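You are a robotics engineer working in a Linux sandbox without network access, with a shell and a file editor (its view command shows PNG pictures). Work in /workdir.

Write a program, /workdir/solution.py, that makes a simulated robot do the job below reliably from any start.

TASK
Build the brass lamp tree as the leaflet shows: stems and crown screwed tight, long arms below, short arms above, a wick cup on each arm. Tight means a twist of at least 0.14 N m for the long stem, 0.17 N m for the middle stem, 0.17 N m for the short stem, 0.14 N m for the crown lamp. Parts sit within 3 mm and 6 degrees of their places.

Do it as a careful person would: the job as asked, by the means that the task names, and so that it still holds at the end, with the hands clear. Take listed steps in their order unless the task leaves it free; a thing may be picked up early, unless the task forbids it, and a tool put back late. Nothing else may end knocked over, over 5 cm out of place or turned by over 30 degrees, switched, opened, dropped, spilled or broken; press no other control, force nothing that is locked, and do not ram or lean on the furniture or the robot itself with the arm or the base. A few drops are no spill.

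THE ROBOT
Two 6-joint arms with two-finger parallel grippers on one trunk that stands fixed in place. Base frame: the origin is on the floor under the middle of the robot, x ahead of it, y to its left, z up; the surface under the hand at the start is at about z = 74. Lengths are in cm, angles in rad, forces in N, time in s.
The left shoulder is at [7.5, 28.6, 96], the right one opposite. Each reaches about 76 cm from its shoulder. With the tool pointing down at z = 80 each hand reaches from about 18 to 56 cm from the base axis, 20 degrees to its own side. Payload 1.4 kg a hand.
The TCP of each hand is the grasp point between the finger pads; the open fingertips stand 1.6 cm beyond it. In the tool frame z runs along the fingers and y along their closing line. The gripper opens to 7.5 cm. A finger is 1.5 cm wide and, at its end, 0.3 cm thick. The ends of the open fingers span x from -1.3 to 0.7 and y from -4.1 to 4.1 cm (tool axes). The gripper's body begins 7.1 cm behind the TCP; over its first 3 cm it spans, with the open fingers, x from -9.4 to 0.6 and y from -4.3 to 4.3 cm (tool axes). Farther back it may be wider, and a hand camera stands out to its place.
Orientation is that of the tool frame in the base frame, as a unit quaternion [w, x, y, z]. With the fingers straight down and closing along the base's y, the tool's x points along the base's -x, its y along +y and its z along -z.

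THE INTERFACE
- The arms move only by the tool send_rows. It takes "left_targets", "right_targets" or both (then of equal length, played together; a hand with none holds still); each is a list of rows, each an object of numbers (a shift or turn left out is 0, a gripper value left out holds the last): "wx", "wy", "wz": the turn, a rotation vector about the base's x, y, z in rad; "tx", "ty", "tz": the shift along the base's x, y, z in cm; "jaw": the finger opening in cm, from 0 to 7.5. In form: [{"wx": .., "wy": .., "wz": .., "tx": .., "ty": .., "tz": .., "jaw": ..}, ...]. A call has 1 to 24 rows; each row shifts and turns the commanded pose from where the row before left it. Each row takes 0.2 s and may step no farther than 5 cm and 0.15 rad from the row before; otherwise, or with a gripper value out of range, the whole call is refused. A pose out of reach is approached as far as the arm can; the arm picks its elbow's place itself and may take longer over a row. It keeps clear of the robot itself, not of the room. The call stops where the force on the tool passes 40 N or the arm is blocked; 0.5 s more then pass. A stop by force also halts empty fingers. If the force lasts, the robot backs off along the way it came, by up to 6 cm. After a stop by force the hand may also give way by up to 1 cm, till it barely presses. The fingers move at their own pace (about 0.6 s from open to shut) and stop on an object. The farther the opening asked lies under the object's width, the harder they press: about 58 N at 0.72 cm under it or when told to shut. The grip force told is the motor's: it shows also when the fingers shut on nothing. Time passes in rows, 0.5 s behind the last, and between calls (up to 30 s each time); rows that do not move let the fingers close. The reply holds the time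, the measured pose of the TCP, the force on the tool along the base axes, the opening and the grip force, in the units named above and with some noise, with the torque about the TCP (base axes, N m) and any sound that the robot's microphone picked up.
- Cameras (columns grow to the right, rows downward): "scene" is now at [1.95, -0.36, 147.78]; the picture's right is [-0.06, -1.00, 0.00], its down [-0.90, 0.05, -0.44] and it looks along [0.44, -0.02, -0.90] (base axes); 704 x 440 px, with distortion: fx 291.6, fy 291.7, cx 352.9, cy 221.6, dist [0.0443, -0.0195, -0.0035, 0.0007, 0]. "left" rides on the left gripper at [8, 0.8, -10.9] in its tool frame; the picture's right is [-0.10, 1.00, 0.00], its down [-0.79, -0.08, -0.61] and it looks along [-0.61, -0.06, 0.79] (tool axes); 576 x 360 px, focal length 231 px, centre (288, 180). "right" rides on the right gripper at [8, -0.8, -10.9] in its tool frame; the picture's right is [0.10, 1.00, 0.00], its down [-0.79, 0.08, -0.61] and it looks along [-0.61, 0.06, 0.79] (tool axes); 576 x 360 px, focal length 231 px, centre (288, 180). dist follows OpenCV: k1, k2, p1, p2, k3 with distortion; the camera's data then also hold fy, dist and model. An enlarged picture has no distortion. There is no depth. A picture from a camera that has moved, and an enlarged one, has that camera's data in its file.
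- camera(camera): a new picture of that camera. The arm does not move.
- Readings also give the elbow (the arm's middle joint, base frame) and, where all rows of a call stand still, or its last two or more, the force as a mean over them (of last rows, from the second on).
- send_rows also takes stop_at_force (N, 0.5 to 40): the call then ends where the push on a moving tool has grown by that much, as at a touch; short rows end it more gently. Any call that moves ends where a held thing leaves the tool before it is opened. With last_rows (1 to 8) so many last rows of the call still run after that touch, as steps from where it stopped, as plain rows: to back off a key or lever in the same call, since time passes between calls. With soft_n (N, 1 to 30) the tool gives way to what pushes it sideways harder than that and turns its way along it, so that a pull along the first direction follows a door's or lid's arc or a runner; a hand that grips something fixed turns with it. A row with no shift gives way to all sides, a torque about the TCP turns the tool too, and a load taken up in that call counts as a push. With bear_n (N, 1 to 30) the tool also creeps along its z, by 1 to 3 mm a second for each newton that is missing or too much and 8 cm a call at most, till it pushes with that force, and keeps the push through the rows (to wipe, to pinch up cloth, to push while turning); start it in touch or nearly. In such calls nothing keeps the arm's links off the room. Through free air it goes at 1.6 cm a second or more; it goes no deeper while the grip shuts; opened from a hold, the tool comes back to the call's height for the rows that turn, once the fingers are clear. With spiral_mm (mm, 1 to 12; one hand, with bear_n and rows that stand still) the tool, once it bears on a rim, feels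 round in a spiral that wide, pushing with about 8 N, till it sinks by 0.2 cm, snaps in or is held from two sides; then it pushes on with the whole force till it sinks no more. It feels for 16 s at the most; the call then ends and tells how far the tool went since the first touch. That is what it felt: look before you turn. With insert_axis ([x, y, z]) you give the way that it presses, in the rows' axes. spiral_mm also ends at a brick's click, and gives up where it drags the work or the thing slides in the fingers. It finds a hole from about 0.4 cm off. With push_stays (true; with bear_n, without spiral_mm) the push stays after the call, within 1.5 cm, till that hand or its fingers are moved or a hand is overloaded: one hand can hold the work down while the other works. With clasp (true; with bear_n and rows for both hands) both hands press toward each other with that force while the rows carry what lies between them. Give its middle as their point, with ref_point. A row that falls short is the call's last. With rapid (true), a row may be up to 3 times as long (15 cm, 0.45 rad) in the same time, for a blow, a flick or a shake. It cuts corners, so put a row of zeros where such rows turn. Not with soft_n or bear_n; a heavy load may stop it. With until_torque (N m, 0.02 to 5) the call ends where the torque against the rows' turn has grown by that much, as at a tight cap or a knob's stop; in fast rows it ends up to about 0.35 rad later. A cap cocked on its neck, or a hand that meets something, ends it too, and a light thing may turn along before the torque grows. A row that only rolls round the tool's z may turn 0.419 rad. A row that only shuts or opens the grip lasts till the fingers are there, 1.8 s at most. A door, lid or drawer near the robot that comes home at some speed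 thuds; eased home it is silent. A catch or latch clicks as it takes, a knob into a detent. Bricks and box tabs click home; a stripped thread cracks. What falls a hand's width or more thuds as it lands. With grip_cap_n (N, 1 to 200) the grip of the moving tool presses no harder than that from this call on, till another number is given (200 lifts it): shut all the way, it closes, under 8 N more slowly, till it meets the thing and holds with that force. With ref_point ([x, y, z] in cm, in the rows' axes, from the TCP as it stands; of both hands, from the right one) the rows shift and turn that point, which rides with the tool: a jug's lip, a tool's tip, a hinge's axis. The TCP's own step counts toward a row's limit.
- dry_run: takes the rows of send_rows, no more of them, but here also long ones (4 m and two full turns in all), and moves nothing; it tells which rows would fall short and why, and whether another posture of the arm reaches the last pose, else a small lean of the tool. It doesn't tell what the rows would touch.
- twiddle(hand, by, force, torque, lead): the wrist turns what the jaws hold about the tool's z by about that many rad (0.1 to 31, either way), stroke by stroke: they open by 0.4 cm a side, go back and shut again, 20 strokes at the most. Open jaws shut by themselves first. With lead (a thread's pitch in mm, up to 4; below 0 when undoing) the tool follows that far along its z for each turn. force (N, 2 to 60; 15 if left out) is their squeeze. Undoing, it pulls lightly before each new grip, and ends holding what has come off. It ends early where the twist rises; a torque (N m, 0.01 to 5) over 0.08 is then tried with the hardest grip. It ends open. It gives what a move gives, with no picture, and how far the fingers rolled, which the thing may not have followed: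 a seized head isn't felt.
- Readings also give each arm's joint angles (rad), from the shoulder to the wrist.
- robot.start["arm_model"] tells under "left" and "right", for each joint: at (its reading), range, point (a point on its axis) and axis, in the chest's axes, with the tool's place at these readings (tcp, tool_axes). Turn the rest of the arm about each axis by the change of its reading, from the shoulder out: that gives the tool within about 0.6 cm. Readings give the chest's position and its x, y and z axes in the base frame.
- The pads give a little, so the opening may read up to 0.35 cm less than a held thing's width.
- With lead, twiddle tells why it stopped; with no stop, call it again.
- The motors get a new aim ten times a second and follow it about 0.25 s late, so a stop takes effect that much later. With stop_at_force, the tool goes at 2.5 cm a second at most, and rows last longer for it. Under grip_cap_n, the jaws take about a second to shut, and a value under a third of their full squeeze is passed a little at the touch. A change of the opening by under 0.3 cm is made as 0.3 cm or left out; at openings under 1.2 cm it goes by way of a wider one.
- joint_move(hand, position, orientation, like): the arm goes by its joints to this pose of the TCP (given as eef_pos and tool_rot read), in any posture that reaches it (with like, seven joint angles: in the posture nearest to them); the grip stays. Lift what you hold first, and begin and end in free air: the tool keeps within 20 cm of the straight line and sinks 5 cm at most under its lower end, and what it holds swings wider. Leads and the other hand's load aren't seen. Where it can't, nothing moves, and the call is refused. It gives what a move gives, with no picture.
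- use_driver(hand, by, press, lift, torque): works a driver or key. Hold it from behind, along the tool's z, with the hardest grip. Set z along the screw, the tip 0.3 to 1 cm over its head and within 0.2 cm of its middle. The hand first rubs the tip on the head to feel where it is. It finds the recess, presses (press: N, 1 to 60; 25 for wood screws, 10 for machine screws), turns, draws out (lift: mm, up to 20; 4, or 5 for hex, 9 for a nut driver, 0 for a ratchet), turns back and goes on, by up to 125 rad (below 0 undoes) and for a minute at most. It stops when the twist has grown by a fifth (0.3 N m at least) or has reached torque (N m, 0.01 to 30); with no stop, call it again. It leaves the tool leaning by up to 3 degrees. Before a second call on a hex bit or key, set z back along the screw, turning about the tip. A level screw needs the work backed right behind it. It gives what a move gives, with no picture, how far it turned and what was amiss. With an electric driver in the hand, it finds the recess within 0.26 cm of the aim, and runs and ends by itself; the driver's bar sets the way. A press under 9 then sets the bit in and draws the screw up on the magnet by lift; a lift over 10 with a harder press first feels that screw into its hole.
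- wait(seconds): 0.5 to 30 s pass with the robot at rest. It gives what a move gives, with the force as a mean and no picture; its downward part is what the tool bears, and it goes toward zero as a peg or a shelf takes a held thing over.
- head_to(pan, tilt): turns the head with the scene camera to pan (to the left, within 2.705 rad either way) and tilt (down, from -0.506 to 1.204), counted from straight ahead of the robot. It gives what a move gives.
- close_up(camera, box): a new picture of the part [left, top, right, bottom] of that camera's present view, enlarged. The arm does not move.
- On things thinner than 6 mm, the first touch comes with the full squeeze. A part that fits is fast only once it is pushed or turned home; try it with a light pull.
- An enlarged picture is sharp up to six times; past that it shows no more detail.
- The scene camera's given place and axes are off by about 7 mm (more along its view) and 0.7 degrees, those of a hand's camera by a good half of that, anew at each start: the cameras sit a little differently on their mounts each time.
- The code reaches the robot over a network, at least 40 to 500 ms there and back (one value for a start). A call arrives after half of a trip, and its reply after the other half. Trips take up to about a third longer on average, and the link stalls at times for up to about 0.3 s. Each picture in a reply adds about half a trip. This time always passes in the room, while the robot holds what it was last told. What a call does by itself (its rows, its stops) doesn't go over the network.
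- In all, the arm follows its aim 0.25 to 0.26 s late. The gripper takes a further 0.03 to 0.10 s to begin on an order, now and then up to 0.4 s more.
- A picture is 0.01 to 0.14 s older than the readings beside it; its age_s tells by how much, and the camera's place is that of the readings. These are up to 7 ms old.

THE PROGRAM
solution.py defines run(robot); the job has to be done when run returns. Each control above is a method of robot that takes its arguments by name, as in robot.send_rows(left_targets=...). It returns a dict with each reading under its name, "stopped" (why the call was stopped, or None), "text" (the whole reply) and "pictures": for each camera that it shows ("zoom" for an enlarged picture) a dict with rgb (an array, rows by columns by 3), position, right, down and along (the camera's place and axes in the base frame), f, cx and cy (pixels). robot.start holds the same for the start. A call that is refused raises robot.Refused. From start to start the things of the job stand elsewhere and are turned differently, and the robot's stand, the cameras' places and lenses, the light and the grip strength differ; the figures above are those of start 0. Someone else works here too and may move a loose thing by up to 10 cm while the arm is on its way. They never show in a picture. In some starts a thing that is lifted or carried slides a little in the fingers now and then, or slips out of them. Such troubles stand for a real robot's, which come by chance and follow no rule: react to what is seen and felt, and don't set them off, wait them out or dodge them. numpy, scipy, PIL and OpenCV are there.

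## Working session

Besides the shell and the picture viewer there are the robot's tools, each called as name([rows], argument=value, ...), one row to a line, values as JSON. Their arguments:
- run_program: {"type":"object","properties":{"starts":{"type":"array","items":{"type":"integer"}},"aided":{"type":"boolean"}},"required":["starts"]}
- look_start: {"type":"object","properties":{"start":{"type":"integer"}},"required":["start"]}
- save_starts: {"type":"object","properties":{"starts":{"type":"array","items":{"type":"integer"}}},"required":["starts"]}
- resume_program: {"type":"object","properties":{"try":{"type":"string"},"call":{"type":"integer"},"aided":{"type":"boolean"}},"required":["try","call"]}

Start 0 reads:
clock: 0.0
left_eef_pos: [26.11, 7.07, 100.57]
left_tool_rot: [-0.003, 0.009, 1.0, -0.007]
left_contact_force: [-0.1, -0.9, -1.1]
left_wrist_torque: [-0.02, -0.04, -0.02]
left_gripper_width: 7.5
left_grip_force: 0.1
left_joint angles: [0.747, 0.246, 0.0, 1.447, 1.443, 1.557, 0.73]
left_elbow: [12.18, 24.29, 121.58]
right_eef_pos: [30.53, -12.86, 98.65]
right_tool_rot: [-0.004, -0.007, 1.0, 0.006]
right_contact_force: [0.2, -0.5, 0.1]
right_wrist_torque: [0.02, -0.03, 0.01]
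right_gripper_width: 7.5
right_grip_force: 0.0
right_joint angles: [0.529, 0.248, 0.0, 1.52, 1.374, 1.557, 0.515]
right_elbow: [13.28, -25.68, 121.6]
chest position: [0.01, 0.01, 96.01]
chest axes: [[1.0, 0.0, 0.0], [0.0, 1.0, 0.0], [0.0, 0.0, 1.0]]
head pan, tilt: [-0.056, 1.115]
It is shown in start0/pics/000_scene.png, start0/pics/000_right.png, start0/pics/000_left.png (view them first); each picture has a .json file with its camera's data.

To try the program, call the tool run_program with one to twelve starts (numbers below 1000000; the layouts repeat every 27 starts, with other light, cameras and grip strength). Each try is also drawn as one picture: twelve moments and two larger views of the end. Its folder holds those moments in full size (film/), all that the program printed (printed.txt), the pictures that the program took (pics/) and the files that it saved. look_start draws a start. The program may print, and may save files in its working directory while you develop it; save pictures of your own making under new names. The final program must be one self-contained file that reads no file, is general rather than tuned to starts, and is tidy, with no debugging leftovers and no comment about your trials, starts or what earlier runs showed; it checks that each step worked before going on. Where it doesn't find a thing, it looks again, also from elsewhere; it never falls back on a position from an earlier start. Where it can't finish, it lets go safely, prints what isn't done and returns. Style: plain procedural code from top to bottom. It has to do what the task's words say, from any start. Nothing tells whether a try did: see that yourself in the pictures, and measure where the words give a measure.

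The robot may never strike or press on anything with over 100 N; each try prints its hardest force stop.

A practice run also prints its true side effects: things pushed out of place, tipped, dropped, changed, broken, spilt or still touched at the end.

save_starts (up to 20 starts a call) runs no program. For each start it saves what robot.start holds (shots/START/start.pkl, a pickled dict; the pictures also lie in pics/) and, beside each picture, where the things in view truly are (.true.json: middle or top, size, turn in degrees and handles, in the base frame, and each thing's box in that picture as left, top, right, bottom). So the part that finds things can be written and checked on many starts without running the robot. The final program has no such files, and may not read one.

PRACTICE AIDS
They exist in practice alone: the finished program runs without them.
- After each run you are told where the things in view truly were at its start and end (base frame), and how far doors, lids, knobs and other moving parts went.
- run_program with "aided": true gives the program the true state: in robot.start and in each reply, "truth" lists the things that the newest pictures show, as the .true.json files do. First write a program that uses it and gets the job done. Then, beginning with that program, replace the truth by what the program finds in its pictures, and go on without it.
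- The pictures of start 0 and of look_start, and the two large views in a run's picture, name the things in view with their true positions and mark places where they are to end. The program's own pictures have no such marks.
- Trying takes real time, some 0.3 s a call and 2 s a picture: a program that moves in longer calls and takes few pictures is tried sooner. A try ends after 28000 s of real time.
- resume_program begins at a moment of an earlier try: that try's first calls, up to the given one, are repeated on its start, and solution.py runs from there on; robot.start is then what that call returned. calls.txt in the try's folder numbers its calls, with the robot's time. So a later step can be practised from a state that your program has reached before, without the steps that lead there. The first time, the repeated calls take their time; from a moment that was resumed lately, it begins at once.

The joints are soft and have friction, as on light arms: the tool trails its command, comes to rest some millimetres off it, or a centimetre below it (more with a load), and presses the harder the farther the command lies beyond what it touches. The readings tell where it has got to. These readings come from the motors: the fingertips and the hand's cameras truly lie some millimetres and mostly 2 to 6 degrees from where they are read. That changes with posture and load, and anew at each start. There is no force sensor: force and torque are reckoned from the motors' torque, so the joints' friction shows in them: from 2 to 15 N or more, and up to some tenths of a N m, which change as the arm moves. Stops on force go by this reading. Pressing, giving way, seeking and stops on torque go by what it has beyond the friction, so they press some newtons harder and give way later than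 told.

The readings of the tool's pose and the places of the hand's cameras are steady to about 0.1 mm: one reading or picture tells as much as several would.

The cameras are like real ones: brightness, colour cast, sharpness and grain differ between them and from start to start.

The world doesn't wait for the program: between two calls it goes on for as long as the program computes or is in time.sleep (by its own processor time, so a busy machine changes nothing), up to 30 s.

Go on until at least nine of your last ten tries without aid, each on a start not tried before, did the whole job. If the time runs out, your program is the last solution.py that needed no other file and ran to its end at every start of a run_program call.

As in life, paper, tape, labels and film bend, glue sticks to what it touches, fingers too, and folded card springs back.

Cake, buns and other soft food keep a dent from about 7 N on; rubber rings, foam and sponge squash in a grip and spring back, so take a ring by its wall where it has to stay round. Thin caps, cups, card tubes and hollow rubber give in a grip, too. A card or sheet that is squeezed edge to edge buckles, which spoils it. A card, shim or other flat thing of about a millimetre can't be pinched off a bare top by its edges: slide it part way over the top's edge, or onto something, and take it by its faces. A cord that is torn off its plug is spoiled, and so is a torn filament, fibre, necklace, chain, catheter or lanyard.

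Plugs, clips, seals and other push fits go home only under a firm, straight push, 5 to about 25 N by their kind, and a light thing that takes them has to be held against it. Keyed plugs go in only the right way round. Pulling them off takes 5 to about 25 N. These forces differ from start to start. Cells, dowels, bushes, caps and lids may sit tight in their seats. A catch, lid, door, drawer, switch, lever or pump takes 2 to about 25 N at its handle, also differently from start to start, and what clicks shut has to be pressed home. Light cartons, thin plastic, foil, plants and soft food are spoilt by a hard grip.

```bash
cd /workdir; ls -laR . | head -50; cat start0/pics/*.json; nproc; free -g; python3 -c "import cv2, scipy, numpy; print(cv2.__version__, scipy.__version__, numpy.__version__)"; pip list 2>/dev/null
```

```text
.:
total 16
drwxr-xr-x  4 agent agent 4096 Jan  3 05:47 .
drwxr-xr-x 22 root  root  4096 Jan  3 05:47 ..
drwxr-xr-x  2 agent agent 4096 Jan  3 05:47 pics
drwxr-xr-x  3 agent agent 4096 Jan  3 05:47 start0

./pics:
total 8
drwxr-xr-x 2 agent agent 4096 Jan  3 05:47 .
drwxr-xr-x 4 agent agent 4096 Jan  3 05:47 ..

./start0:
total 12
drwxr-xr-x 3 agent agent 4096 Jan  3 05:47 .
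drwxr-xr-x 4 agent agent 4096 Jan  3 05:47 ..
drwxr-xr-x 2 agent agent 4096 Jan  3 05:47 pics

./start0/pics:
total 1028
drwxr-xr-x 2 agent agent   4096 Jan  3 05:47 .
drwxr-xr-x 3 agent agent   4096 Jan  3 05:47 ..
-rw-r--r-- 1 agent agent    197 Jan  1  1970 000_left.json
-rw-r--r-- 1 agent agent 277492 Jan  1  1970 000_left.png
-rw-r--r-- 1 agent agent    197 Jan  1  1970 000_right.json
-rw-r--r-- 1 agent agent 272033 Jan  1  1970 000_right.png
-rw-r--r-- 1 agent agent    275 Jan  1  1970 000_scene.json
-rw-r--r-- 1 agent agent 477706 Jan  1  1970 000_scene.png
{"position": [18.12, 8.07, 111.54], "right": [0.1155, 0.9932, -0.0131], "down": [0.7892, -0.0837, 0.6085], "along": [0.6032, -0.0806, -0.7934], "f": 231.3, "cx": 288.0, "cy": 180.0, "age_s": 0.037}{"position": [22.71, -13.92, 109.65], "right": [-0.1118, 0.9936, 0.0137], "down": [0.7904, 0.0805, 0.6072], "along": [0.6022, 0.0787, -0.7944], "f": 231.3, "cx": 288.0, "cy": 180.0, "age_s": 0.029}{"position": [1.95, -0.36, 147.78], "right": [-0.0555, -0.9985, 0.0], "down": [-0.8968, 0.0499, -0.4396], "along": [0.4389, -0.0244, -0.8982], "f": 291.6, "cx": 352.9, "cy": 221.6, "fy": 291.7, "dist": [0.0443, -0.0195, -0.0035, 0.0007, 0], "model": "radial", "age_s": 0.055}2
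               total        used        free      shared  buff/cache   available
Mem:               3           0           3           0           0           3
Swap:              0           0           0
4.12.0 1.16.1 2.3.5
```

View /workdir/start0/pics/000_scene.png

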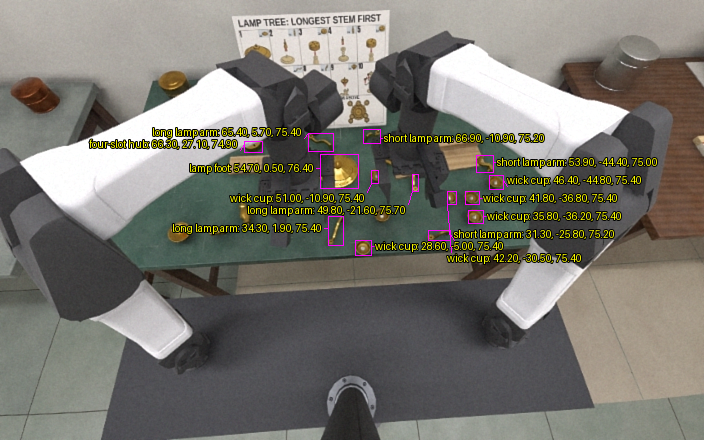

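View /workdir/start0/pics/000_right.png

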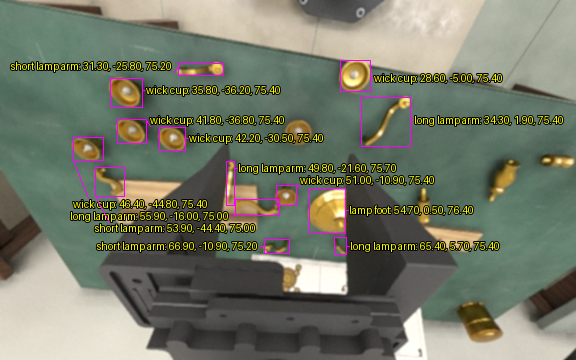

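View /workdir/start0/pics/000_left.png

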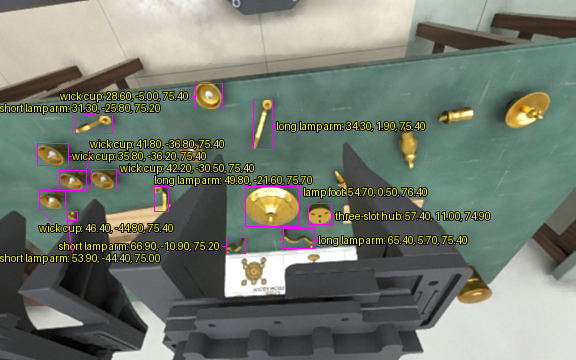

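save_starts(starts=[0,1,2,3,4,5,6,7,8,9,10,11,12,13])

```text
shots/0: start.pkl, pics/000_scene.true.json, pics/000_right.true.json, pics/000_left.true.json
shots/1: start.pkl, pics/000_scene.true.json, pics/000_right.true.json, pics/000_left.true.json
shots/2: start.pkl, pics/000_scene.true.json, pics/000_right.true.json, pics/000_left.true.json
shots/3: start.pkl, pics/000_scene.true.json, pics/000_right.true.json, pics/000_left.true.json
shots/4: start.pkl, pics/000_scene.true.json, pics/000_right.true.json, pics/000_left.true.json
shots/5: start.pkl, pics/000_scene.true.json, pics/000_right.true.json, pics/000_left.true.json
shots/6: start.pkl, pics/000_scene.true.json, pics/000_right.true.json, pics/000_left.true.json
shots/7: start.pkl, pics/000_scene.true.json, pics/000_right.true.json, pics/000_left.true.json
shots/8: start.pkl, pics/000_scene.true.json, pics/000_right.true.json, pics/000_left.true.json
shots/9: start.pkl, pics/000_scene.true.json, pics/000_right.true.json, pics/000_left.true.json
shots/10: start.pkl, pics/000_scene.true.json, pics/000_right.true.json, pics/000_left.true.json
shots/11: start.pkl, pics/000_scene.true.json, pics/000_right.true.json, pics/000_left.true.json
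shots/12: start.pkl, pics/000_scene.true.json, pics/000_right.true.json, pics/000_left.true.json
shots/13: start.pkl, pics/000_scene.true.json, pics/000_right.true.json, pics/000_left.true.json
```

save_starts(starts=[14,15,16,17,18,19,20,21,22,23,24,25,26])

```text
shots/14: start.pkl, pics/000_scene.true.json, pics/000_right.true.json, pics/000_left.true.json
shots/15: start.pkl, pics/000_scene.true.json, pics/000_right.true.json, pics/000_left.true.json
shots/16: start.pkl, pics/000_scene.true.json, pics/000_right.true.json, pics/000_left.true.json
shots/17: start.pkl, pics/000_scene.true.json, pics/000_right.true.json, pics/000_left.true.json
shots/18: start.pkl, pics/000_scene.true.json, pics/000_right.true.json, pics/000_left.true.json
shots/19: start.pkl, pics/000_scene.true.json, pics/000_right.true.json, pics/000_left.true.json
shots/20: start.pkl, pics/000_scene.true.json, pics/000_right.true.json, pics/000_left.true.json
shots/21: start.pkl, pics/000_scene.true.json, pics/000_right.true.json, pics/000_left.true.json
shots/22: start.pkl, pics/000_scene.true.json, pics/000_right.true.json, pics/000_left.true.json
shots/23: start.pkl, pics/000_scene.true.json, pics/000_right.true.json, pics/000_left.true.json
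shots/24: start.pkl, pics/000_scene.true.json, pics/000_right.true.json, pics/000_left.true.json
shots/25: start.pkl, pics/000_scene.true.json, pics/000_right.true.json, pics/000_left.true.json
shots/26: start.pkl, pics/000_scene.true.json, pics/000_right.true.json, pics/000_left.true.json
```

```bash
cd /workdir; ls -R shots/0; cat shots/0/pics/000_scene.true.json; python3 -c "
import pickle
d=pickle.load(open('shots/0/start.pkl','rb'))
for k,v in d.items():
    if k!='pictures': print(k,':',v)
for k,v in d['pictures'].items(): print(k,{a:(b if a!='rgb' else b.shape) for a,b in v.items()})
"
```

```text
shots/0:
pics
start.pkl

shots/0/pics:
000_left.json
000_left.png
000_left.true.json
000_right.json
000_right.png
000_right.true.json
000_scene.json
000_scene.png
000_scene.true.json
{"time_s": 0.0, "things": [{"name": "lamp foot", "centre": [54.7, 0.5, 76.4], "size": [12.0, 12.0, 4.8], "yaw": -87.0, "tilt": 0, "foot_top_z": [74.0, 78.8], "box": [320, 154, 358, 188]}, {"name": "four-slot hub", "centre": [66.3, 27.1, 74.9], "size": [5.2, 5.2, 1.8], "yaw": -12.0, "tilt": 0, "foot_top_z": [74.0, 75.8], "box": [244, 141, 262, 152]}, {"name": "long lamp arm", "centre": [65.4, 5.7, 75.4], "size": [8.6, 1.5, 3.6], "yaw": 54.0, "tilt": 6, "foot_top_z": [73.2, 77.6], "box": [308, 133, 333, 151]}, {"name": "wick cup", "centre": [51.0, -10.9, 75.4], "size": [4.0, 4.0, 2.9], "yaw": -21.0, "tilt": 0, "foot_top_z": [74.0, 76.9], "box": [371, 170, 378, 183]}, {"name": "long lamp arm", "centre": [34.3, 1.9, 75.4], "size": [8.6, 1.5, 3.6], "yaw": 154.0, "tilt": 6, "foot_top_z": [73.2, 77.6], "box": [328, 216, 343, 245]}, {"name": "wick cup", "centre": [46.4, -44.8, 75.4], "size": [4.0, 4.0, 2.9], "yaw": 95.0, "tilt": 0, "foot_top_z": [74.0, 76.9], "box": [489, 175, 503, 189]}, {"name":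 "long lamp arm", "centre": [49.8, -21.6, 75.7], "size": [8.6, 1.5, 3.6], "yaw": -178.0, "tilt": 14, "foot_top_z": [72.9, 78.4], "box": [412, 174, 418, 191]}, {"name": "wick cup", "centre": [28.6, -5.0, 75.4], "size": [4.0, 4.0, 2.9], "yaw": 0.0, "tilt": 0, "foot_top_z": [74.0, 76.9], "box": [355, 240, 371, 255]}, {"name": "long lamp arm", "centre": [55.9, -16.0, 75.0], "size": [8.6, 1.5, 3.6], "yaw": 85.0, "tilt": 90, "foot_top_z": [74.3, 75.8]}, {"name": "wick cup", "centre": [35.8, -36.2, 75.4], "size": [4.0, 4.0, 2.9], "yaw": -179.0, "tilt": 0, "foot_top_z": [74.0, 76.9], "box": [468, 210, 483, 223]}, {"name": "three-slot hub", "centre": [57.4, 11.0, 74.9], "size": [4.8, 4.8, 1.8], "yaw": -90.0, "tilt": 0, "foot_top_z": [74.0, 75.8]}, {"name": "short lamp arm", "centre": [31.3, -25.8, 75.2], "size": [5.8, 1.5, 3.6], "yaw": 101.0, "tilt": 15, "foot_top_z": [72.7, 77.6], "box": [428, 230, 450, 240]}, {"name": "wick cup", "centre": [41.8, -36.8, 75.4], "size": [4.0, 4.0, 2.9], "yaw": 92.0, "tilt": 0, "foot_top_z": [74.0, 76.9], "box": [465, 191, 479, 204]}, {"name": "short lamp arm", "centre": [66.9, -10.9, 75.2], "size": [5.8, 1.5, 3.6], "yaw": -57.0, "tilt": 15, "foot_top_z": [72.7, 77.6], "box": [363, 129, 380, 143]}, {"name": "wick cup", "centre": [42.2, -30.5, 75.4], "size": [4.0, 4.0, 2.9], "yaw": 32.0, "tilt": 0, "foot_top_z": [74.0, 76.9], "box": [447, 191, 456, 204]}, {"name": "short lamp arm", "centre": [53.9, -44.4, 75.0], "size": [5.8, 1.5, 3.6], "yaw": -144.0, "tilt": 90, "foot_top_z": [74.3, 75.8], "box": [476, 155, 493, 172]}]}stopped : None
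text : clock: 0.0
left_eef_pos: [26.11, 7.07, 100.57]
left_tool_rot: [-0.003, 0.009, 1.0, -0.007]
left_contact_force: [-0.1, -0.9, -1.1]
left_wrist_torque: [-0.02, -0.04, -0.02]
left_gripper_width: 7.5
left_grip_force: 0.1
left_joint angles: [0.747, 0.246, 0.0, 1.447, 1.443, 1.557, 0.73]
left_elbow: [12.18, 24.29, 121.58]
right_eef_pos: [30.53, -12.86, 98.65]
right_tool_rot: [-0.004, -0.007, 1.0, 0.006]
right_contact_force: [0.2, -0.5, 0.1]
right_wrist_torque: [0.02, -0.03, 0.01]
right_gripper_width: 7.5
right_grip_force: 0.0
right_joint angles: [0.529, 0.248, 0.0, 1.52, 1.374, 1.557, 0.515]
right_elbow: [13.28, -25.68, 121.6]
chest position: [0.01, 0.01, 96.01]
chest axes: [[1.0, 0.0, 0.0], [0.0, 1.0, 0.0], [0.0, 0.0, 1.0]]
head pan, tilt: [-0.056, 1.115]
clock : 0.0
left_eef_pos : [26.11, 7.07, 100.57]
left_tool_rot : [-0.003, 0.009, 1.0, -0.007]
left_contact_force : [-0.1, -0.9, -1.1]
left_wrist_torque : [-0.02, -0.04, -0.02]
left_gripper_width : 7.5
left_grip_force : 0.1
left_joint angles : [0.747, 0.246, 0.0, 1.447, 1.443, 1.557, 0.73]
left_elbow : [12.18, 24.29, 121.58]
right_eef_pos : [30.53, -12.86, 98.65]
right_tool_rot : [-0.004, -0.007, 1.0, 0.006]
right_contact_force : [0.2, -0.5, 0.1]
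right_wrist_torque : [0.02, -0.03, 0.01]
right_gripper_width : 7.5
right_grip_force : 0.0
right_joint angles : [0.529, 0.248, 0.0, 1.52, 1.374, 1.557, 0.515]
right_elbow : [13.28, -25.68, 121.6]
chest position : [0.01, 0.01, 96.01]
chest axes : [[1.0, 0.0, 0.0], [0.0, 1.0, 0.0], [0.0, 0.0, 1.0]]
head pan, tilt : [-0.056, 1.115]
arm_model : {'left': {'at': [0.74718, 0.24679, 0.0, 1.44635, 1.44374, 1.55683, 0.7292], 'range': [[-2.58309, 3.01942], [-1.53589, 2.05949], [0.0, 0.0], [0.03491, 3.05433], [-1.53589, 1.53589], [0.03491, 3.10669], [-2.05949, 2.05949]], 'point': [[6.0, 30.0, -4.09], [7.47, 28.64, 0.0], [7.47, 28.64, 0.0], [12.2, 24.26, 25.6], [30.57, 7.23, 28.56], [33.5, 4.53, 21.18], [30.58, 7.16, 17.63]], 'axis': [[0.0, 0.0, -1.0], [0.6796, 0.7336, 0.0], [0.0, 0.0, 0.0], [0.6796, 0.7336, 0.0], [0.6796, 0.7336, 0.0], [0.7336, -0.6796, 0.0047], [0.0061, 0.0134, 0.9999]], 'slides': [False, False, False, False, False, False, False], 'tcp': [26.1, 7.07, 4.56], 'tool_axes': [[-0.9998, 0.0181, 0.0059], [0.0181, 0.9997, -0.0135], [-0.0061, -0.0134, -0.9999]]}, 'right': {'at': [0.52918, 0.24836, 0.0, 1.52018, 1.37357, 1.55666, 0.51452], 'range': [[-2.58309, 3.01942], [-1.53589, 2.05949], [0.0, 0.0], [0.03491, 3.05433], [-1.53589, 1.53589], [0.03491, 3.10669], [-2.05949, 2.05949]], 'point': [[6.0, -30.0, -4.09], [7.73, -28.99, 0.0], [7.73, -28.99, 0.0], [13.33, -25.71, 25.59], [35.08, -12.99, 26.66], [38.49, -11.0, 19.26], [35.05, -12.95, 15.73]], 'axis': [[0.0, 0.0, 1.0], [-0.5048, 0.8632, 0.0], [0.0, 0.0, 0.0], [-0.5048, 0.8632, 0.0], [-0.5048, 0.8632, 0.0], [-0.8632, -0.5048, 0.0005], [-0.0076, 0.0119, -0.9999]], 'slides': [False, False, False, False, False, False, False], 'tcp': [30.55, -12.86, 2.66], 'tool_axes': [[-0.9999, -0.0146, 0.0074], [-0.0146, 0.9998, 0.012], [-0.0076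, 0.0119, -0.9999]]}}
scene {'position': array([  1.95,  -0.36, 147.78]), 'right': array([-0.0555, -0.9985,  0.    ]), 'down': array([-0.8968,  0.0499, -0.4396]), 'along': array([ 0.4389, -0.0244, -0.8982]), 'f': 291.6, 'cx': 352.9, 'cy': 221.6, 'fy': 291.7, 'dist': array([ 0.0443, -0.0195, -0.0035,  0.0007,  0.    ]), 'model': 'radial', 'age_s': 0.055, 'rgb': (440, 704, 3)}
right {'position': array([ 22.71, -13.92, 109.65]), 'right': array([-0.1118,  0.9936,  0.0137]), 'down': array([0.7904, 0.0805, 0.6072]), 'along': array([ 0.6022,  0.0787, -0.7944]), 'f': 231.3, 'cx': 288.0, 'cy': 180.0, 'age_s': 0.029, 'rgb': (360, 576, 3)}
left {'position': array([ 18.12,   8.07, 111.54]), 'right': array([ 0.1155,  0.9932, -0.0131]), 'down': array([ 0.7892, -0.0837,  0.6085]), 'along': array([ 0.6032, -0.0806, -0.7934]), 'f': 231.3, 'cx': 288.0, 'cy': 180.0, 'age_s': 0.037, 'rgb': (360, 576, 3)}
```

```bash
cd /workdir; mkdir -p tools; cat > tools/truths.py <<'E'
import json,glob,sys
def load(s):
    out={}
    for c in ('scene','left','right'):
        for t in json.load(open(f'/workdir/shots/{s}/pics/000_{c}.true.json'))['things']:
            out[(t['name'],tuple(t.get('centre',t.get('top',[]))))]={k:v for k,v in t.items() if k!='box'}
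    return [out[k] for k in sorted(out)]
if __name__=='__main__':
    for s in sys.argv[1:]:
        print('==',s)
        for t in load(s): print(t)
E
python3 tools/truths.py 0 1 2 3
python3 -c "
import pickle,numpy as np
from PIL import Image
ims=[pickle.load(open(f'shots/{s}/start.pkl','rb'))['pictures']['scene']['rgb'] for s in range(1,7)]
Image.fromarray(np.vstack([np.hstack(ims[i:i+2]) for i in (0,2,4)])).save('pics/m.png')"
```

```text
== 0
{'name': 'four-slot hub', 'centre': [66.3, 27.1, 74.9], 'size': [5.2, 5.2, 1.8], 'yaw': -12.0, 'tilt': 0, 'foot_top_z': [74.0, 75.8]}
{'name': 'lamp foot', 'centre': [54.7, 0.5, 76.4], 'size': [12.0, 12.0, 4.8], 'yaw': -87.0, 'tilt': 0, 'foot_top_z': [74.0, 78.8]}
{'name': 'long lamp arm', 'centre': [34.3, 1.9, 75.4], 'size': [8.6, 1.5, 3.6], 'yaw': 154.0, 'tilt': 6, 'foot_top_z': [73.2, 77.6]}
{'name': 'long lamp arm', 'centre': [49.8, -21.6, 75.7], 'size': [8.6, 1.5, 3.6], 'yaw': -178.0, 'tilt': 14, 'foot_top_z': [72.9, 78.4]}
{'name': 'long lamp arm', 'centre': [55.9, -16.0, 75.0], 'size': [8.6, 1.5, 3.6], 'yaw': 85.0, 'tilt': 90, 'foot_top_z': [74.3, 75.8]}
{'name': 'long lamp arm', 'centre': [65.4, 5.7, 75.4], 'size': [8.6, 1.5, 3.6], 'yaw': 54.0, 'tilt': 6, 'foot_top_z': [73.2, 77.6]}
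{'name': 'short lamp arm', 'centre': [31.3, -25.8, 75.2], 'size': [5.8, 1.5, 3.6], 'yaw': 101.0, 'tilt': 15, 'foot_top_z': [72.7, 77.6]}
{'name': 'short lamp arm', 'centre': [53.9, -44.4, 75.0], 'size': [5.8, 1.5, 3.6], 'yaw': -144.0, 'tilt': 90, 'foot_top_z': [74.3, 75.8]}
{'name': 'short lamp arm', 'centre': [66.9, -10.9, 75.2], 'size': [5.8, 1.5, 3.6], 'yaw': -57.0, 'tilt': 15, 'foot_top_z': [72.7, 77.6]}
{'name': 'three-slot hub', 'centre': [57.4, 11.0, 74.9], 'size': [4.8, 4.8, 1.8], 'yaw': -90.0, 'tilt': 0, 'foot_top_z': [74.0, 75.8]}
{'name': 'wick cup', 'centre': [28.6, -5.0, 75.4], 'size': [4.0, 4.0, 2.9], 'yaw': 0.0, 'tilt': 0, 'foot_top_z': [74.0, 76.9]}
{'name': 'wick cup', 'centre': [35.8, -36.2, 75.4], 'size': [4.0, 4.0, 2.9], 'yaw': -179.0, 'tilt': 0, 'foot_top_z': [74.0, 76.9]}
{'name': 'wick cup', 'centre': [41.8, -36.8, 75.4], 'size': [4.0, 4.0, 2.9], 'yaw': 92.0, 'tilt': 0, 'foot_top_z': [74.0, 76.9]}
{'name': 'wick cup', 'centre': [42.2, -30.5, 75.4], 'size': [4.0, 4.0, 2.9], 'yaw': 32.0, 'tilt': 0, 'foot_top_z': [74.0, 76.9]}
{'name': 'wick cup', 'centre': [46.4, -44.8, 75.4], 'size': [4.0, 4.0, 2.9], 'yaw': 95.0, 'tilt': 0, 'foot_top_z': [74.0, 76.9]}
{'name': 'wick cup', 'centre': [51.0, -10.9, 75.4], 'size': [4.0, 4.0, 2.9], 'yaw': -21.0, 'tilt': 0, 'foot_top_z': [74.0, 76.9]}
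== 1
{'name': 'four-slot hub', 'centre': [49.8, 31.4, 74.9], 'size': [5.2, 5.2, 1.8], 'yaw': -27.0, 'tilt': 0, 'foot_top_z': [74.0, 75.8]}
{'name': 'lamp foot', 'centre': [52.5, -8.9, 76.4], 'size': [12.0, 12.0, 4.8], 'yaw': -161.0, 'tilt': 0, 'foot_top_z': [74.0, 78.8]}
{'name': 'long lamp arm', 'centre': [40.6, -32.0, 75.4], 'size': [8.6, 1.5, 3.6], 'yaw': 179.0, 'tilt': 6, 'foot_top_z': [73.2, 77.6]}
{'name': 'long lamp arm', 'centre': [50.5, -50.9, 75.4], 'size': [8.6, 1.5, 3.6], 'yaw': -179.0, 'tilt': 6, 'foot_top_z': [73.2, 77.6]}
{'name': 'long lamp arm', 'centre': [68.2, -13.6, 75.4], 'size': [8.6, 1.5, 3.6], 'yaw': -177.0, 'tilt': 6, 'foot_top_z': [73.2, 77.6]}
{'name': 'long lamp arm', 'centre': [68.4, -45.8, 75.4], 'size': [8.6, 1.5, 3.6], 'yaw': -131.0, 'tilt': 6, 'foot_top_z': [73.2, 77.6]}
{'name': 'short lamp arm', 'centre': [33.5, -24.7, 75.2], 'size': [5.8, 1.5, 3.6], 'yaw': 178.0, 'tilt': 15, 'foot_top_z': [72.7, 77.6]}
{'name': 'short lamp arm', 'centre': [67.3, -24.4, 75.2], 'size': [5.8, 1.5, 3.6], 'yaw': 86.0, 'tilt': 15, 'foot_top_z': [72.7, 77.6]}
{'name': 'short lamp arm', 'centre': [68.2, -36.9, 75.2], 'size': [5.8, 1.5, 3.6], 'yaw': -109.0, 'tilt': 15, 'foot_top_z': [72.7, 77.6]}
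{'name': 'three-slot hub', 'centre': [39.0, 39.1, 74.9], 'size': [4.8, 4.8, 1.8], 'yaw': -72.0, 'tilt': 0, 'foot_top_z': [74.0, 75.8]}
{'name': 'wick cup', 'centre': [29.2, -40.3, 75.4], 'size': [4.0, 4.0, 2.9], 'yaw': 156.0, 'tilt': 0, 'foot_top_z': [74.0, 76.9]}
{'name': 'wick cup', 'centre': [39.2, -39.4, 75.4], 'size': [4.0, 4.0, 2.9], 'yaw': -127.0, 'tilt': 0, 'foot_top_z': [74.0, 76.9]}
{'name': 'wick cup', 'centre': [39.3, -21.3, 75.4], 'size': [4.0, 4.0, 2.9], 'yaw': -102.0, 'tilt': 0, 'foot_top_z': [74.0, 76.9]}
{'name': 'wick cup', 'centre': [40.1, -49.9, 75.4], 'size': [4.0, 4.0, 2.9], 'yaw': 0.0, 'tilt': 0, 'foot_top_z': [74.0, 76.9]}
{'name': 'wick cup', 'centre': [47.9, -43.3, 75.4], 'size': [4.0, 4.0, 2.9], 'yaw': 74.0, 'tilt': 0, 'foot_top_z': [74.0, 76.9]}
{'name': 'wick cup', 'centre': [67.2, 2.0, 75.4], 'size': [4.0, 4.0, 2.9], 'yaw': -7.0, 'tilt': 0, 'foot_top_z': [74.0, 76.9]}
== 2
{'name': 'four-slot hub', 'centre': [54.7, 9.8, 74.9], 'size': [5.2, 5.2, 1.8], 'yaw': 90.0, 'tilt': 0, 'foot_top_z': [74.0, 75.8]}
{'name': 'lamp foot', 'centre': [42.1, 27.8, 76.4], 'size': [12.0, 12.0, 4.8], 'yaw': -146.0, 'tilt': 0, 'foot_top_z': [74.0, 78.8]}
{'name': 'long lamp arm', 'centre': [41.3, -10.1, 75.4], 'size': [8.6, 1.5, 3.6], 'yaw': 135.0, 'tilt': 6, 'foot_top_z': [73.2, 77.6]}
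{'name': 'long lamp arm', 'centre': [48.1, -44.1, 75.4], 'size': [8.6, 1.5, 3.6], 'yaw': -144.0, 'tilt': 6, 'foot_top_z': [73.2, 77.6]}
{'name': 'long lamp arm', 'centre': [67.1, -31.5, 75.4], 'size': [8.6, 1.5, 3.6], 'yaw': 39.0, 'tilt': 6, 'foot_top_z': [73.2, 77.6]}
{'name': 'long lamp arm', 'centre': [69.0, -9.0, 75.4], 'size': [8.6, 1.5, 3.6], 'yaw': -139.0, 'tilt': 6, 'foot_top_z': [73.2, 77.6]}
{'name': 'short lamp arm', 'centre': [41.0, -24.2, 75.2], 'size': [5.8, 1.5, 3.6], 'yaw': 6.0, 'tilt': 15, 'foot_top_z': [72.7, 77.6]}
{'name': 'short lamp arm', 'centre': [47.4, -35.9, 75.2], 'size': [5.8, 1.5, 3.6], 'yaw': -169.0, 'tilt': 15, 'foot_top_z': [72.7, 77.6]}
{'name': 'short lamp arm', 'centre': [62.1, -48.9, 75.2], 'size': [5.8, 1.5, 3.6], 'yaw': 51.0, 'tilt': 15, 'foot_top_z': [72.7, 77.6]}
{'name': 'three-slot hub', 'centre': [67.7, 13.6, 74.9], 'size': [4.8, 4.8, 1.8], 'yaw': -97.0, 'tilt': 0, 'foot_top_z': [74.0, 75.8]}
{'name': 'wick cup', 'centre': [38.6, 7.9, 75.4], 'size': [4.0, 4.0, 2.9], 'yaw': -171.0, 'tilt': 0, 'foot_top_z': [74.0, 76.9]}
{'name': 'wick cup', 'centre': [40.0, -34.3, 75.4], 'size': [4.0, 4.0, 2.9], 'yaw': 2.0, 'tilt': 0, 'foot_top_z': [74.0, 76.9]}
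{'name': 'wick cup', 'centre': [41.1, 1.0, 75.4], 'size': [4.0, 4.0, 2.9], 'yaw': 42.0, 'tilt': 0, 'foot_top_z': [74.0, 76.9]}
{'name': 'wick cup', 'centre': [50.3, 1.5, 75.4], 'size': [4.0, 4.0, 2.9], 'yaw': 140.0, 'tilt': 0, 'foot_top_z': [74.0, 76.9]}
{'name': 'wick cup', 'centre': [67.0, -22.2, 75.4], 'size': [4.0, 4.0, 2.9], 'yaw': 129.0, 'tilt': 0, 'foot_top_z': [74.0, 76.9]}
{'name': 'wick cup', 'centre': [67.1, -1.7, 75.4], 'size': [4.0, 4.0, 2.9], 'yaw': -30.0, 'tilt': 0, 'foot_top_z': [74.0, 76.9]}
== 3
{'name': 'four-slot hub', 'centre': [30.3, 42.4, 74.9], 'size': [5.2, 5.2, 1.8], 'yaw': 132.0, 'tilt': 0, 'foot_top_z': [74.0, 75.8]}
{'name': 'lamp foot', 'centre': [40.3, 9.7, 76.4], 'size': [12.0, 12.0, 4.8], 'yaw': -60.0, 'tilt': 0, 'foot_top_z': [74.0, 78.8]}
{'name': 'long lamp arm', 'centre': [26.3, 4.0, 75.4], 'size': [8.6, 1.5, 3.6], 'yaw': 135.0, 'tilt': 6, 'foot_top_z': [73.2, 77.6]}
{'name': 'long lamp arm', 'centre': [39.6, -39.3, 75.4], 'size': [8.6, 1.5, 3.6], 'yaw': -170.0, 'tilt': 6, 'foot_top_z': [73.2, 77.6]}
{'name': 'long lamp arm', 'centre': [56.6, -12.1, 75.4], 'size': [8.6, 1.5, 3.6], 'yaw': -77.0, 'tilt': 6, 'foot_top_z': [73.2, 77.6]}
{'name': 'long lamp arm', 'centre': [58.7, -34.3, 75.4], 'size': [8.6, 1.5, 3.6], 'yaw': -106.0, 'tilt': 6, 'foot_top_z': [73.2, 77.6]}
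{'name': 'short lamp arm', 'centre': [23.1, -34.6, 75.2], 'size': [5.8, 1.5, 3.6], 'yaw': -106.0, 'tilt': 15, 'foot_top_z': [72.7, 77.6]}
{'name': 'short lamp arm', 'centre': [39.8, -8.7, 75.0], 'size': [5.8, 1.5, 3.6], 'yaw': 150.0, 'tilt': 90, 'foot_top_z': [74.3, 75.8]}
{'name': 'short lamp arm', 'centre': [42.9, -18.5, 75.3], 'size': [5.8, 1.5, 3.6], 'yaw': -121.0, 'tilt': 90, 'foot_top_z': [74.3, 76.4]}
{'name': 'three-slot hub', 'centre': [38.0, 32.0, 74.9], 'size': [4.8, 4.8, 1.8], 'yaw': -146.0, 'tilt': 0, 'foot_top_z': [74.0, 75.8]}
{'name': 'wick cup', 'centre': [27.1, -18.7, 75.4], 'size': [4.0, 4.0, 2.9], 'yaw': -116.0, 'tilt': 0, 'foot_top_z': [74.0, 76.9]}
{'name': 'wick cup', 'centre': [29.1, -27.9, 75.4], 'size': [4.0, 4.0, 2.9], 'yaw': 133.0, 'tilt': 0, 'foot_top_z': [74.0, 76.9]}
{'name': 'wick cup', 'centre': [29.3, -4.2, 75.4], 'size': [4.0, 4.0, 2.9], 'yaw': 20.0, 'tilt': 0, 'foot_top_z': [74.0, 76.9]}
{'name': 'wick cup', 'centre': [33.5, -21.2, 75.4], 'size': [4.0, 4.0, 2.9], 'yaw': -1.0, 'tilt': 0, 'foot_top_z': [74.0, 76.9]}
{'name': 'wick cup', 'centre': [51.8, -42.6, 75.4], 'size': [4.0, 4.0, 2.9], 'yaw': -133.0, 'tilt': 0, 'foot_top_z': [74.0, 76.9]}
{'name': 'wick cup', 'centre': [55.1, 2.9, 75.4], 'size': [4.0, 4.0, 2.9], 'yaw': 122.0, 'tilt': 0, 'foot_top_z': [74.0, 76.9]}
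```

View /workdir/pics/m.png

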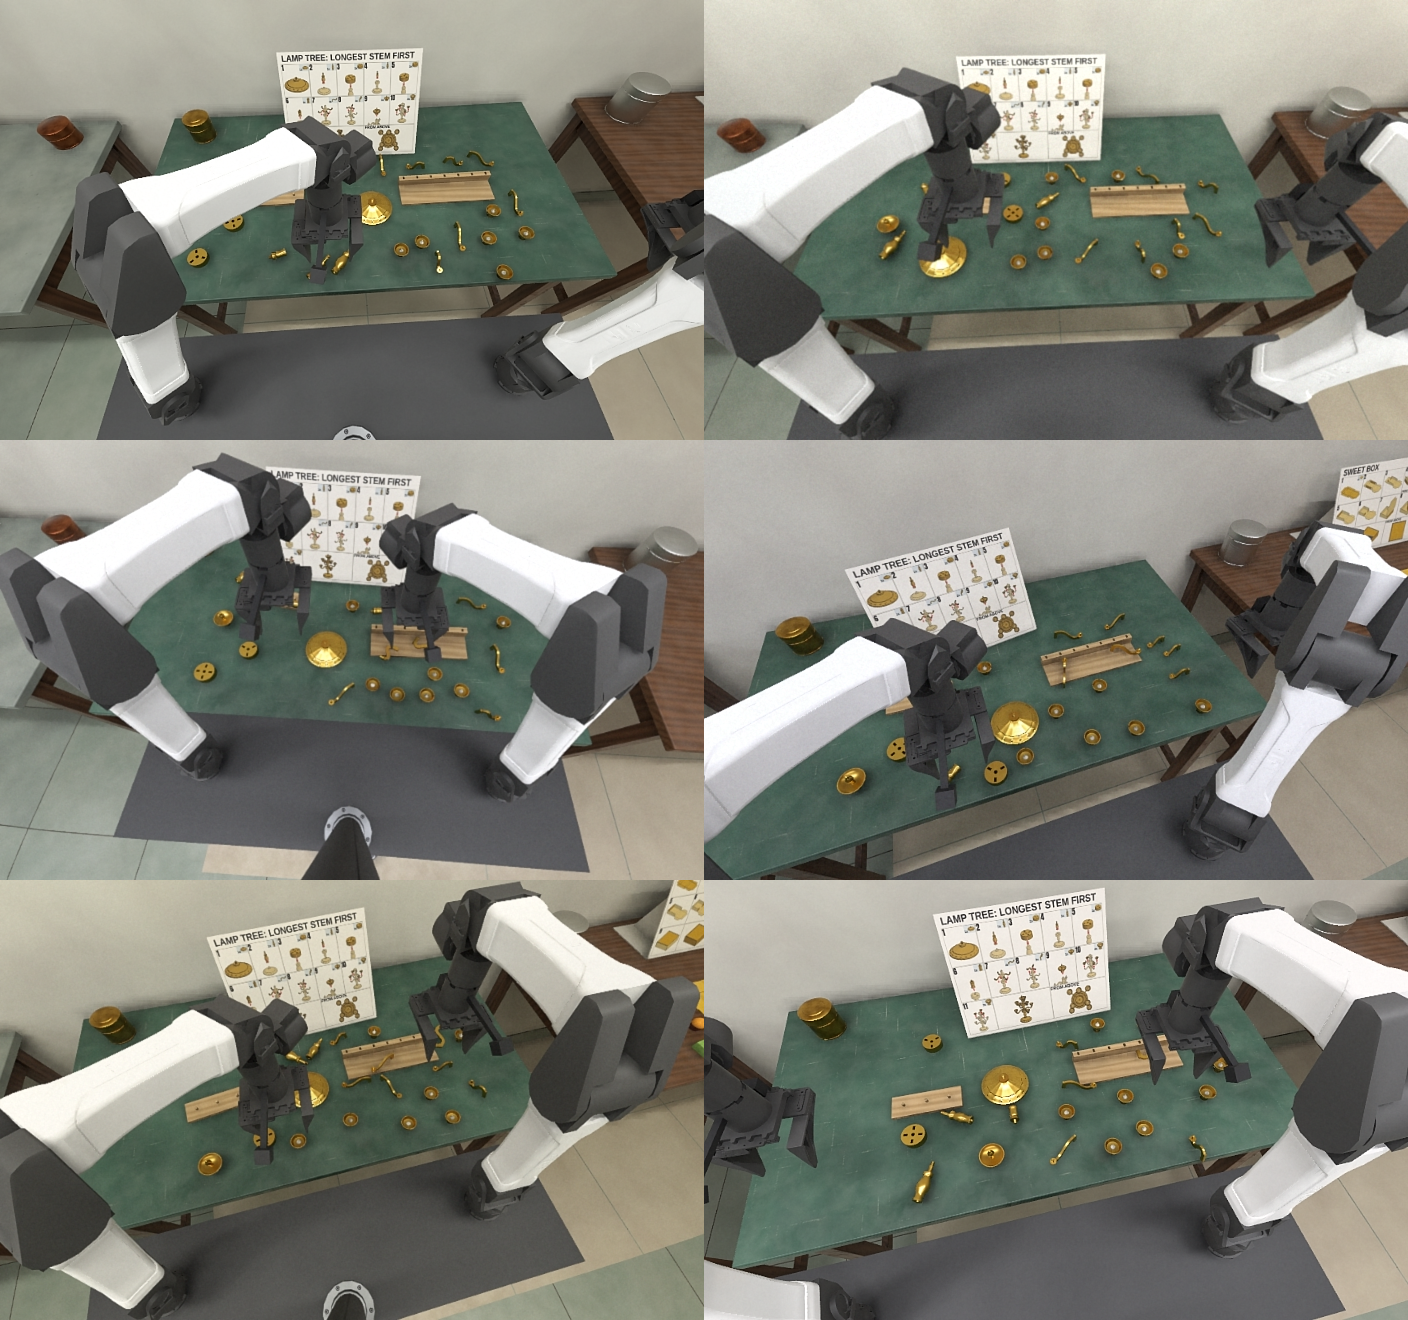

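```bash
cd /workdir; cat > solution.py <<'E'
import numpy as np, json, pickle
from PIL import Image
def run(robot):
    s=robot.start
    print(s['text'])
    print(json.dumps(s.get('truth')))
    print([k for k in dir(robot)])
    def cu(name,box):
        r=robot.close_up(camera='scene',box=box)
        p=r['pictures']['zoom']
        print(name,p['rgb'].shape,{k:v for k,v in p.items() if k!='rgb'})
        print(r['text'])
        print(json.dumps(r.get('truth')))
        Image.fromarray(p['rgb']).save(name+'.png')
    cu('leaf',[220,0,430,165])
    cu('leaf1',[228,25,345,98])
    cu('leaf2',[310,15,427,88])
    cu('leaf3',[240,85,357,158])
    cu('leaf4',[310,70,427,143])
    cu('p1',[180,195,297,268])
    cu('p2',[200,255,317,328])
    cu('p3',[270,178,387,251])
    cu('p4',[340,220,457,293])
    cu('p5',[350,135,467,208])
E
```

```text
(no output)
```

run_program(starts=[6], aided=true)

```text
start 6: the program ran to its end; ended at 4 s after 10 calls; force stops 0; side effects: none; picture: runs/003_start6/film.png
truly, at the start (base frame, cm): lamp foot middle [52.6, 1.8, 76.4], turned 140.0 degrees; four-slot hub middle [42.8, 24.7, 74.9], turned 126.0 degrees; long lamp arm middle [62.1, -41.5, 75.4], turned 76.0 degrees; wick cup middle [40.3, -11.5, 75.4], turned 54.0 degrees; long lamp arm middle [47.4, -16.5, 75.4], turned -105.0 degrees; wick cup middle [41.3, -26.5, 75.4], turned 43.0 degrees; long lamp arm middle [31.2, -8.6, 75.4], turned 127.0 degrees; wick cup middle [29.3, -19.6, 75.4], turned -122.0 degrees; long lamp arm middle [60.4, -51.2, 75.4], turned -144.0 degrees; wick cup middle [44.7, -53.2, 75.4], turned 169.0 degrees; three-slot hub middle [70.1, 19.2, 74.9], turned -31.0 degrees; short lamp arm middle [60.9, -16.6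, 75.2], turned 69.0 degrees; wick cup middle [37.8, -46.3, 75.4], turned 32.0 degrees; short lamp arm middle [53.3, -37.1, 75.3], turned -89.0 degrees; wick cup middle [65.5, -26.5, 75.4], turned 43.0 degrees; short lamp arm middle [25.1, -38.4, 75.2], turned 3.0 degrees
truly, at the end (base frame, cm): lamp foot middle [52.6, 1.8, 76.4], turned 140.0 degrees; four-slot hub middle [42.8, 24.7, 74.9], turned 126.0 degrees; long lamp arm middle [62.1, -41.5, 75.4], turned 76.0 degrees; wick cup middle [40.3, -11.5, 75.4], turned 54.0 degrees; long lamp arm middle [47.4, -16.5, 75.4], turned -105.0 degrees; wick cup middle [41.3, -26.5, 75.4], turned 43.0 degrees; long lamp arm middle [31.2, -8.6, 75.4], turned 127.0 degrees; wick cup middle [29.3, -19.6, 75.4], turned -122.0 degrees; long lamp arm middle [60.4, -51.2, 75.4], turned -144.0 degrees; wick cup middle [44.7, -53.2, 75.4], turned 169.0 degrees; three-slot hub middle [70.1, 19.2, 74.9], turned -31.0 degrees; short lamp arm middle [60.9, -16.6, 75.2], turned 69.0 degrees; wick cup middle [37.8, -46.3, 75.4], turned 32.0 degrees; short lamp arm middle [53.3, -37.1, 75.3], turned -89.0 degrees; wick cup middle [65.5, -26.5, 75.4], turned 43.0 degrees; short lamp arm middle [25.1, -38.4, 75.2], turned 3.0 degrees
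5, 3.6], "yaw": 3.0, "tilt": 15, "foot_top_z": [72.7, 77.6]}]
p5 (442, 704, 3) {'position': array([  2.26,  -1.52, 148.2 ]), 'right': array([-0.2176, -0.976 ,  0.    ]), 'down': array([-0.8482,  0.1891, -0.4948]), 'along': array([ 0.4829, -0.1076, -0.869 ]), 'f': 2055.4, 'cx': 17.7, 'cy': 521.6, 'age_s': 0.03}
6.05 times; it has an f, cx and cy of its own
[{"name": "lamp foot", "centre": [52.6, 1.8, 76.4], "size": [12.0, 12.0, 4.8], "yaw": 140.0, "tilt": 0, "foot_top_z": [74.0, 78.8]}, {"name": "four-slot hub", "centre": [42.8, 24.7, 74.9], "size": [5.2, 5.2, 1.8], "yaw": 126.0, "tilt": 0, "foot_top_z": [74.0, 75.8]}, {"name": "long lamp arm", "centre": [62.1, -41.5, 75.4], "size": [8.6, 1.5, 3.6], "yaw": 76.0, "tilt": 6, "foot_top_z": [73.2, 77.6]}, {"name": "wick cup", "centre": [40.3, -11.5, 75.4], "size": [4.0, 4.0, 2.9], "yaw": 54.0, "tilt": 0, "foot_top_z": [74.0, 76.9]}, {"name": "long lamp arm", "centre": [47.4, -16.5, 75.4], "size": [8.6, 1.5, 3.6], "yaw": -105.0, "tilt": 6, "foot_top_z": [73.2, 77.6]}, {"name": "wick cup", "centre": [41.3, -26.5, 75.4], "size": [4.0, 4.0, 2.9], "yaw": 43.0, "tilt": 0, "foot_top_z": [74.0, 76.9]}, {"name": "long lamp arm", "centre": [31.2, -8.6, 75.4], "size": [8.6, 1.5, 3.6], "yaw": 127.0, "tilt": 6, "foot_top_z": [73.2, 77.6]}, {"name": "wick cup", "centre": [29.3, -19.6, 75.4], "size": [4.0, 4.0, 2.9], "yaw": -122.0, "tilt": 0, "foot_top_z": [74.0, 76.9]}, {"name": "long lamp arm", "centre": [60.4, -51.2, 75.4], "size": [8.6, 1.5, 3.6], "yaw": -144.0, "tilt": 6, "foot_top_z": [73.2, 77.6]}, {"name": "wick cup", "centre": [44.7, -53.2, 75.4], "size": [4.0, 4.0, 2.9], "yaw": 169.0, "tilt": 0, "foot_top_z": [74.0, 76.9]}, {"name": "three-slot hub", "centre": [70.1, 19.2, 74.9], "size": [4.8, 4.8, 1.8], "yaw": -31.0, "tilt": 0, "foot_top_z":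 [74.0, 75.8]}, {"name": "short lamp arm", "centre": [60.9, -16.6, 75.2], "size": [5.8, 1.5, 3.6], "yaw": 69.0, "tilt": 15, "foot_top_z": [72.7, 77.6]}, {"name": "wick cup", "centre": [37.8, -46.3, 75.4], "size": [4.0, 4.0, 2.9], "yaw": 32.0, "tilt": 0, "foot_top_z": [74.0, 76.9]}, {"name": "short lamp arm", "centre": [53.3, -37.1, 75.3], "size": [5.8, 1.5, 3.6], "yaw": -89.0, "tilt": 90, "foot_top_z": [74.3, 76.4]}, {"name": "wick cup", "centre": [65.5, -26.5, 75.4], "size": [4.0, 4.0, 2.9], "yaw": 43.0, "tilt": 0, "foot_top_z": [74.0, 76.9]}, {"name": "short lamp arm", "centre": [25.1, -38.4, 75.2], "size": [5.8, 1.5, 3.6], "yaw": 3.0, "tilt": 15, "foot_top_z": [72.7, 77.6]}]
```

```bash
cd /workdir; ls -R runs/003_start6 | head -60; grep -v '^\[{' runs/003_start6/printed.txt | head -30; cat runs/003_start6/calls.txt; python3 -c "
from PIL import Image
import numpy as np
d='runs/003_start6/'
a=[np.array(Image.open(d+f'leaf{i}.png'))[:430] for i in (1,2,3,4)]
Image.fromarray(np.vstack([np.hstack(a[:2]),np.hstack(a[2:])])).save('pics/m.png')
a=[np.array(Image.open(d+f'p{i}.png'))[:430] for i in (1,2,3,4,5,5)]
Image.fromarray(np.vstack([np.hstack(a[:2]),np.hstack(a[2:4]),np.hstack(a[4:])])).save('pics/m2.png')
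"
```

```text
runs/003_start6:
calls.txt
film
film.png
leaf.png
leaf1.png
leaf2.png
leaf3.png
leaf4.png
p1.png
p2.png
p3.png
p4.png
p5.png
pics
printed.txt
solution.py

runs/003_start6/film:
00_0s.png
01_0s.png
02_0s.png
03_0s.png
04_0s.png
05_0s.png
06_4s.png
07_4s.png
08_4s.png
09_4s.png
10_4s.png
11_4s.png

runs/003_start6/pics:
000_left.json
000_left.png
000_right.json
000_right.png
000_scene.json
000_scene.png
001_zoom.json
001_zoom.png
002_zoom.json
002_zoom.png
003_zoom.json
003_zoom.png
004_zoom.json
004_zoom.png
005_zoom.json
005_zoom.png
006_zoom.json
006_zoom.png
007_zoom.json
007_zoom.png
008_zoom.json
008_zoom.png
009_zoom.json
009_zoom.png
010_zoom.json
010_zoom.png
clock: 0.0
left_eef_pos: [30.86, 37.35, 95.68]
left_tool_rot: [-0.011, -0.006, 1.0, 0.003]
left_contact_force: [-0.1, 1.7, 0.5]
left_wrist_torque: [0.03, 0.01, 0.01]
left_gripper_width: 7.5
left_grip_force: 0.0
left_joint angles: [-0.241, 0.136, 0.0, 1.777, 1.251, 1.581, -0.229]
left_elbow: [11.4, 31.31, 122.19]
right_eef_pos: [31.75, -29.18, 98.05]
right_tool_rot: [0.001, -0.003, 1.0, 0.003]
right_contact_force: [-0.2, -0.5, -1.5]
right_wrist_torque: [-0.02, -0.03, -0.01]
right_gripper_width: 7.5
right_grip_force: 0.1
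right_joint angles: [0.026, 0.11, 0.0, 1.707, 1.323, 1.566, 0.021]
right_elbow: [10.88, -29.9, 122.21]
chest position: [-0.01, -0.01, 96.0]
chest axes: [[1.0, 0.0, 0.0], [0.0, 1.0, 0.0], [0.0, 0.0, 1.0]]
head pan, tilt: [-0.22, 1.052]
['Refused', '__class__', '__copy__', '__deepcopy__', '__delattr__', '__dict__', '__dir__', '__doc__', '__eq__', '__firstlineno__', '__format__', '__ge__', '__getattr__', '__getattribute__', '__getstate__', '__gt__', '__hash__', '__init__', '__init_subclass__', '__le__', '__lt__', '__module__', '__ne__', '__new__', '__reduce__', '__reduce_ex__', '__repr__', '__setattr__', '__sizeof__', '__static_attributes__', '__str__', '__subclasshook__', '__weakref__', '_answer', '_n', 'start']
leaf (442, 704, 3) {'position': array([  2.26,  -1.52, 148.2 ]), 'right': array([-0.2176, -0.976 ,  0.    ]), 'down': array([-0.8482,  0.1891, -0.4948]), 'along': array([ 0.4829, -0.1076, -0.869 ]), 'f': 932.6, 'cx': 427.7, 'cy': 595.0, 'age_s': 0.046}
2.74 times; it has an f, cx and cy of its own
leaf1 (442, 704, 3) {'position': array([  2.26,  -1.52, 148.2 ]), 'right': array([-0.2176, -0.976 ,  0.    ]), 'down': array([-0.8482,  0.1891, -0.4948]), 'along': array([ 0.4829, -0.1076, -0.869 ]), 'f': 2069.5, 'cx': 751.7, 'cy': 1179.3, 'age_s': 0.024}
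6.09 times; it has an f, cx and cy of its own
leaf2 (442, 704, 3) {'position': array([  2.26,  -1.52, 148.2 ]), 'right': array([-0.2176, -0.976 ,  0.    ]), 'down': array([-0.8482,  0.1891, -0.4948]), 'along': array([ 0.4829, -0.1076, -0.869 ]), 'f': 2066.6, 'cx': 258.5, 'cy': 1237.6, 'age_s': 0.033}
6.08 times; it has an f, cx and cy of its own
leaf3 (442, 704, 3) {'position': array([  2.26,  -1.52, 148.2 ]), 'right': array([-0.2176, -0.976 ,  0.    ]), 'down': array([-0.8482,  0.1891, -0.4948]), 'along': array([ 0.4829, -0.1076, -0.869 ]), 'f': 2058.2, 'cx': 679.4, 'cy': 820.7, 'age_s': 0.031}
6.06 times; it has an f, cx and cy of its own
leaf4 (442, 704, 3) {'position': array([  2.26,  -1.52, 148.2 ]), 'right': array([-0.2176, -0.976 ,  0.    ]), 'down': array([-0.8482,  0.1891, -0.4948]), 'along': array([ 0.4829, -0.1076, -0.869 ]), 'f': 2055.4, 'cx': 258.5, 'cy': 909.1, 'age_s': 0.052}
1 0.1 s close_up
2 0.5 s close_up
3 1.0 s close_up
4 1.4 s close_up
5 1.8 s close_up
6 2.2 s close_up
7 2.7 s close_up
8 3.2 s close_up
9 3.6 s close_up
10 4.1 s close_up
```

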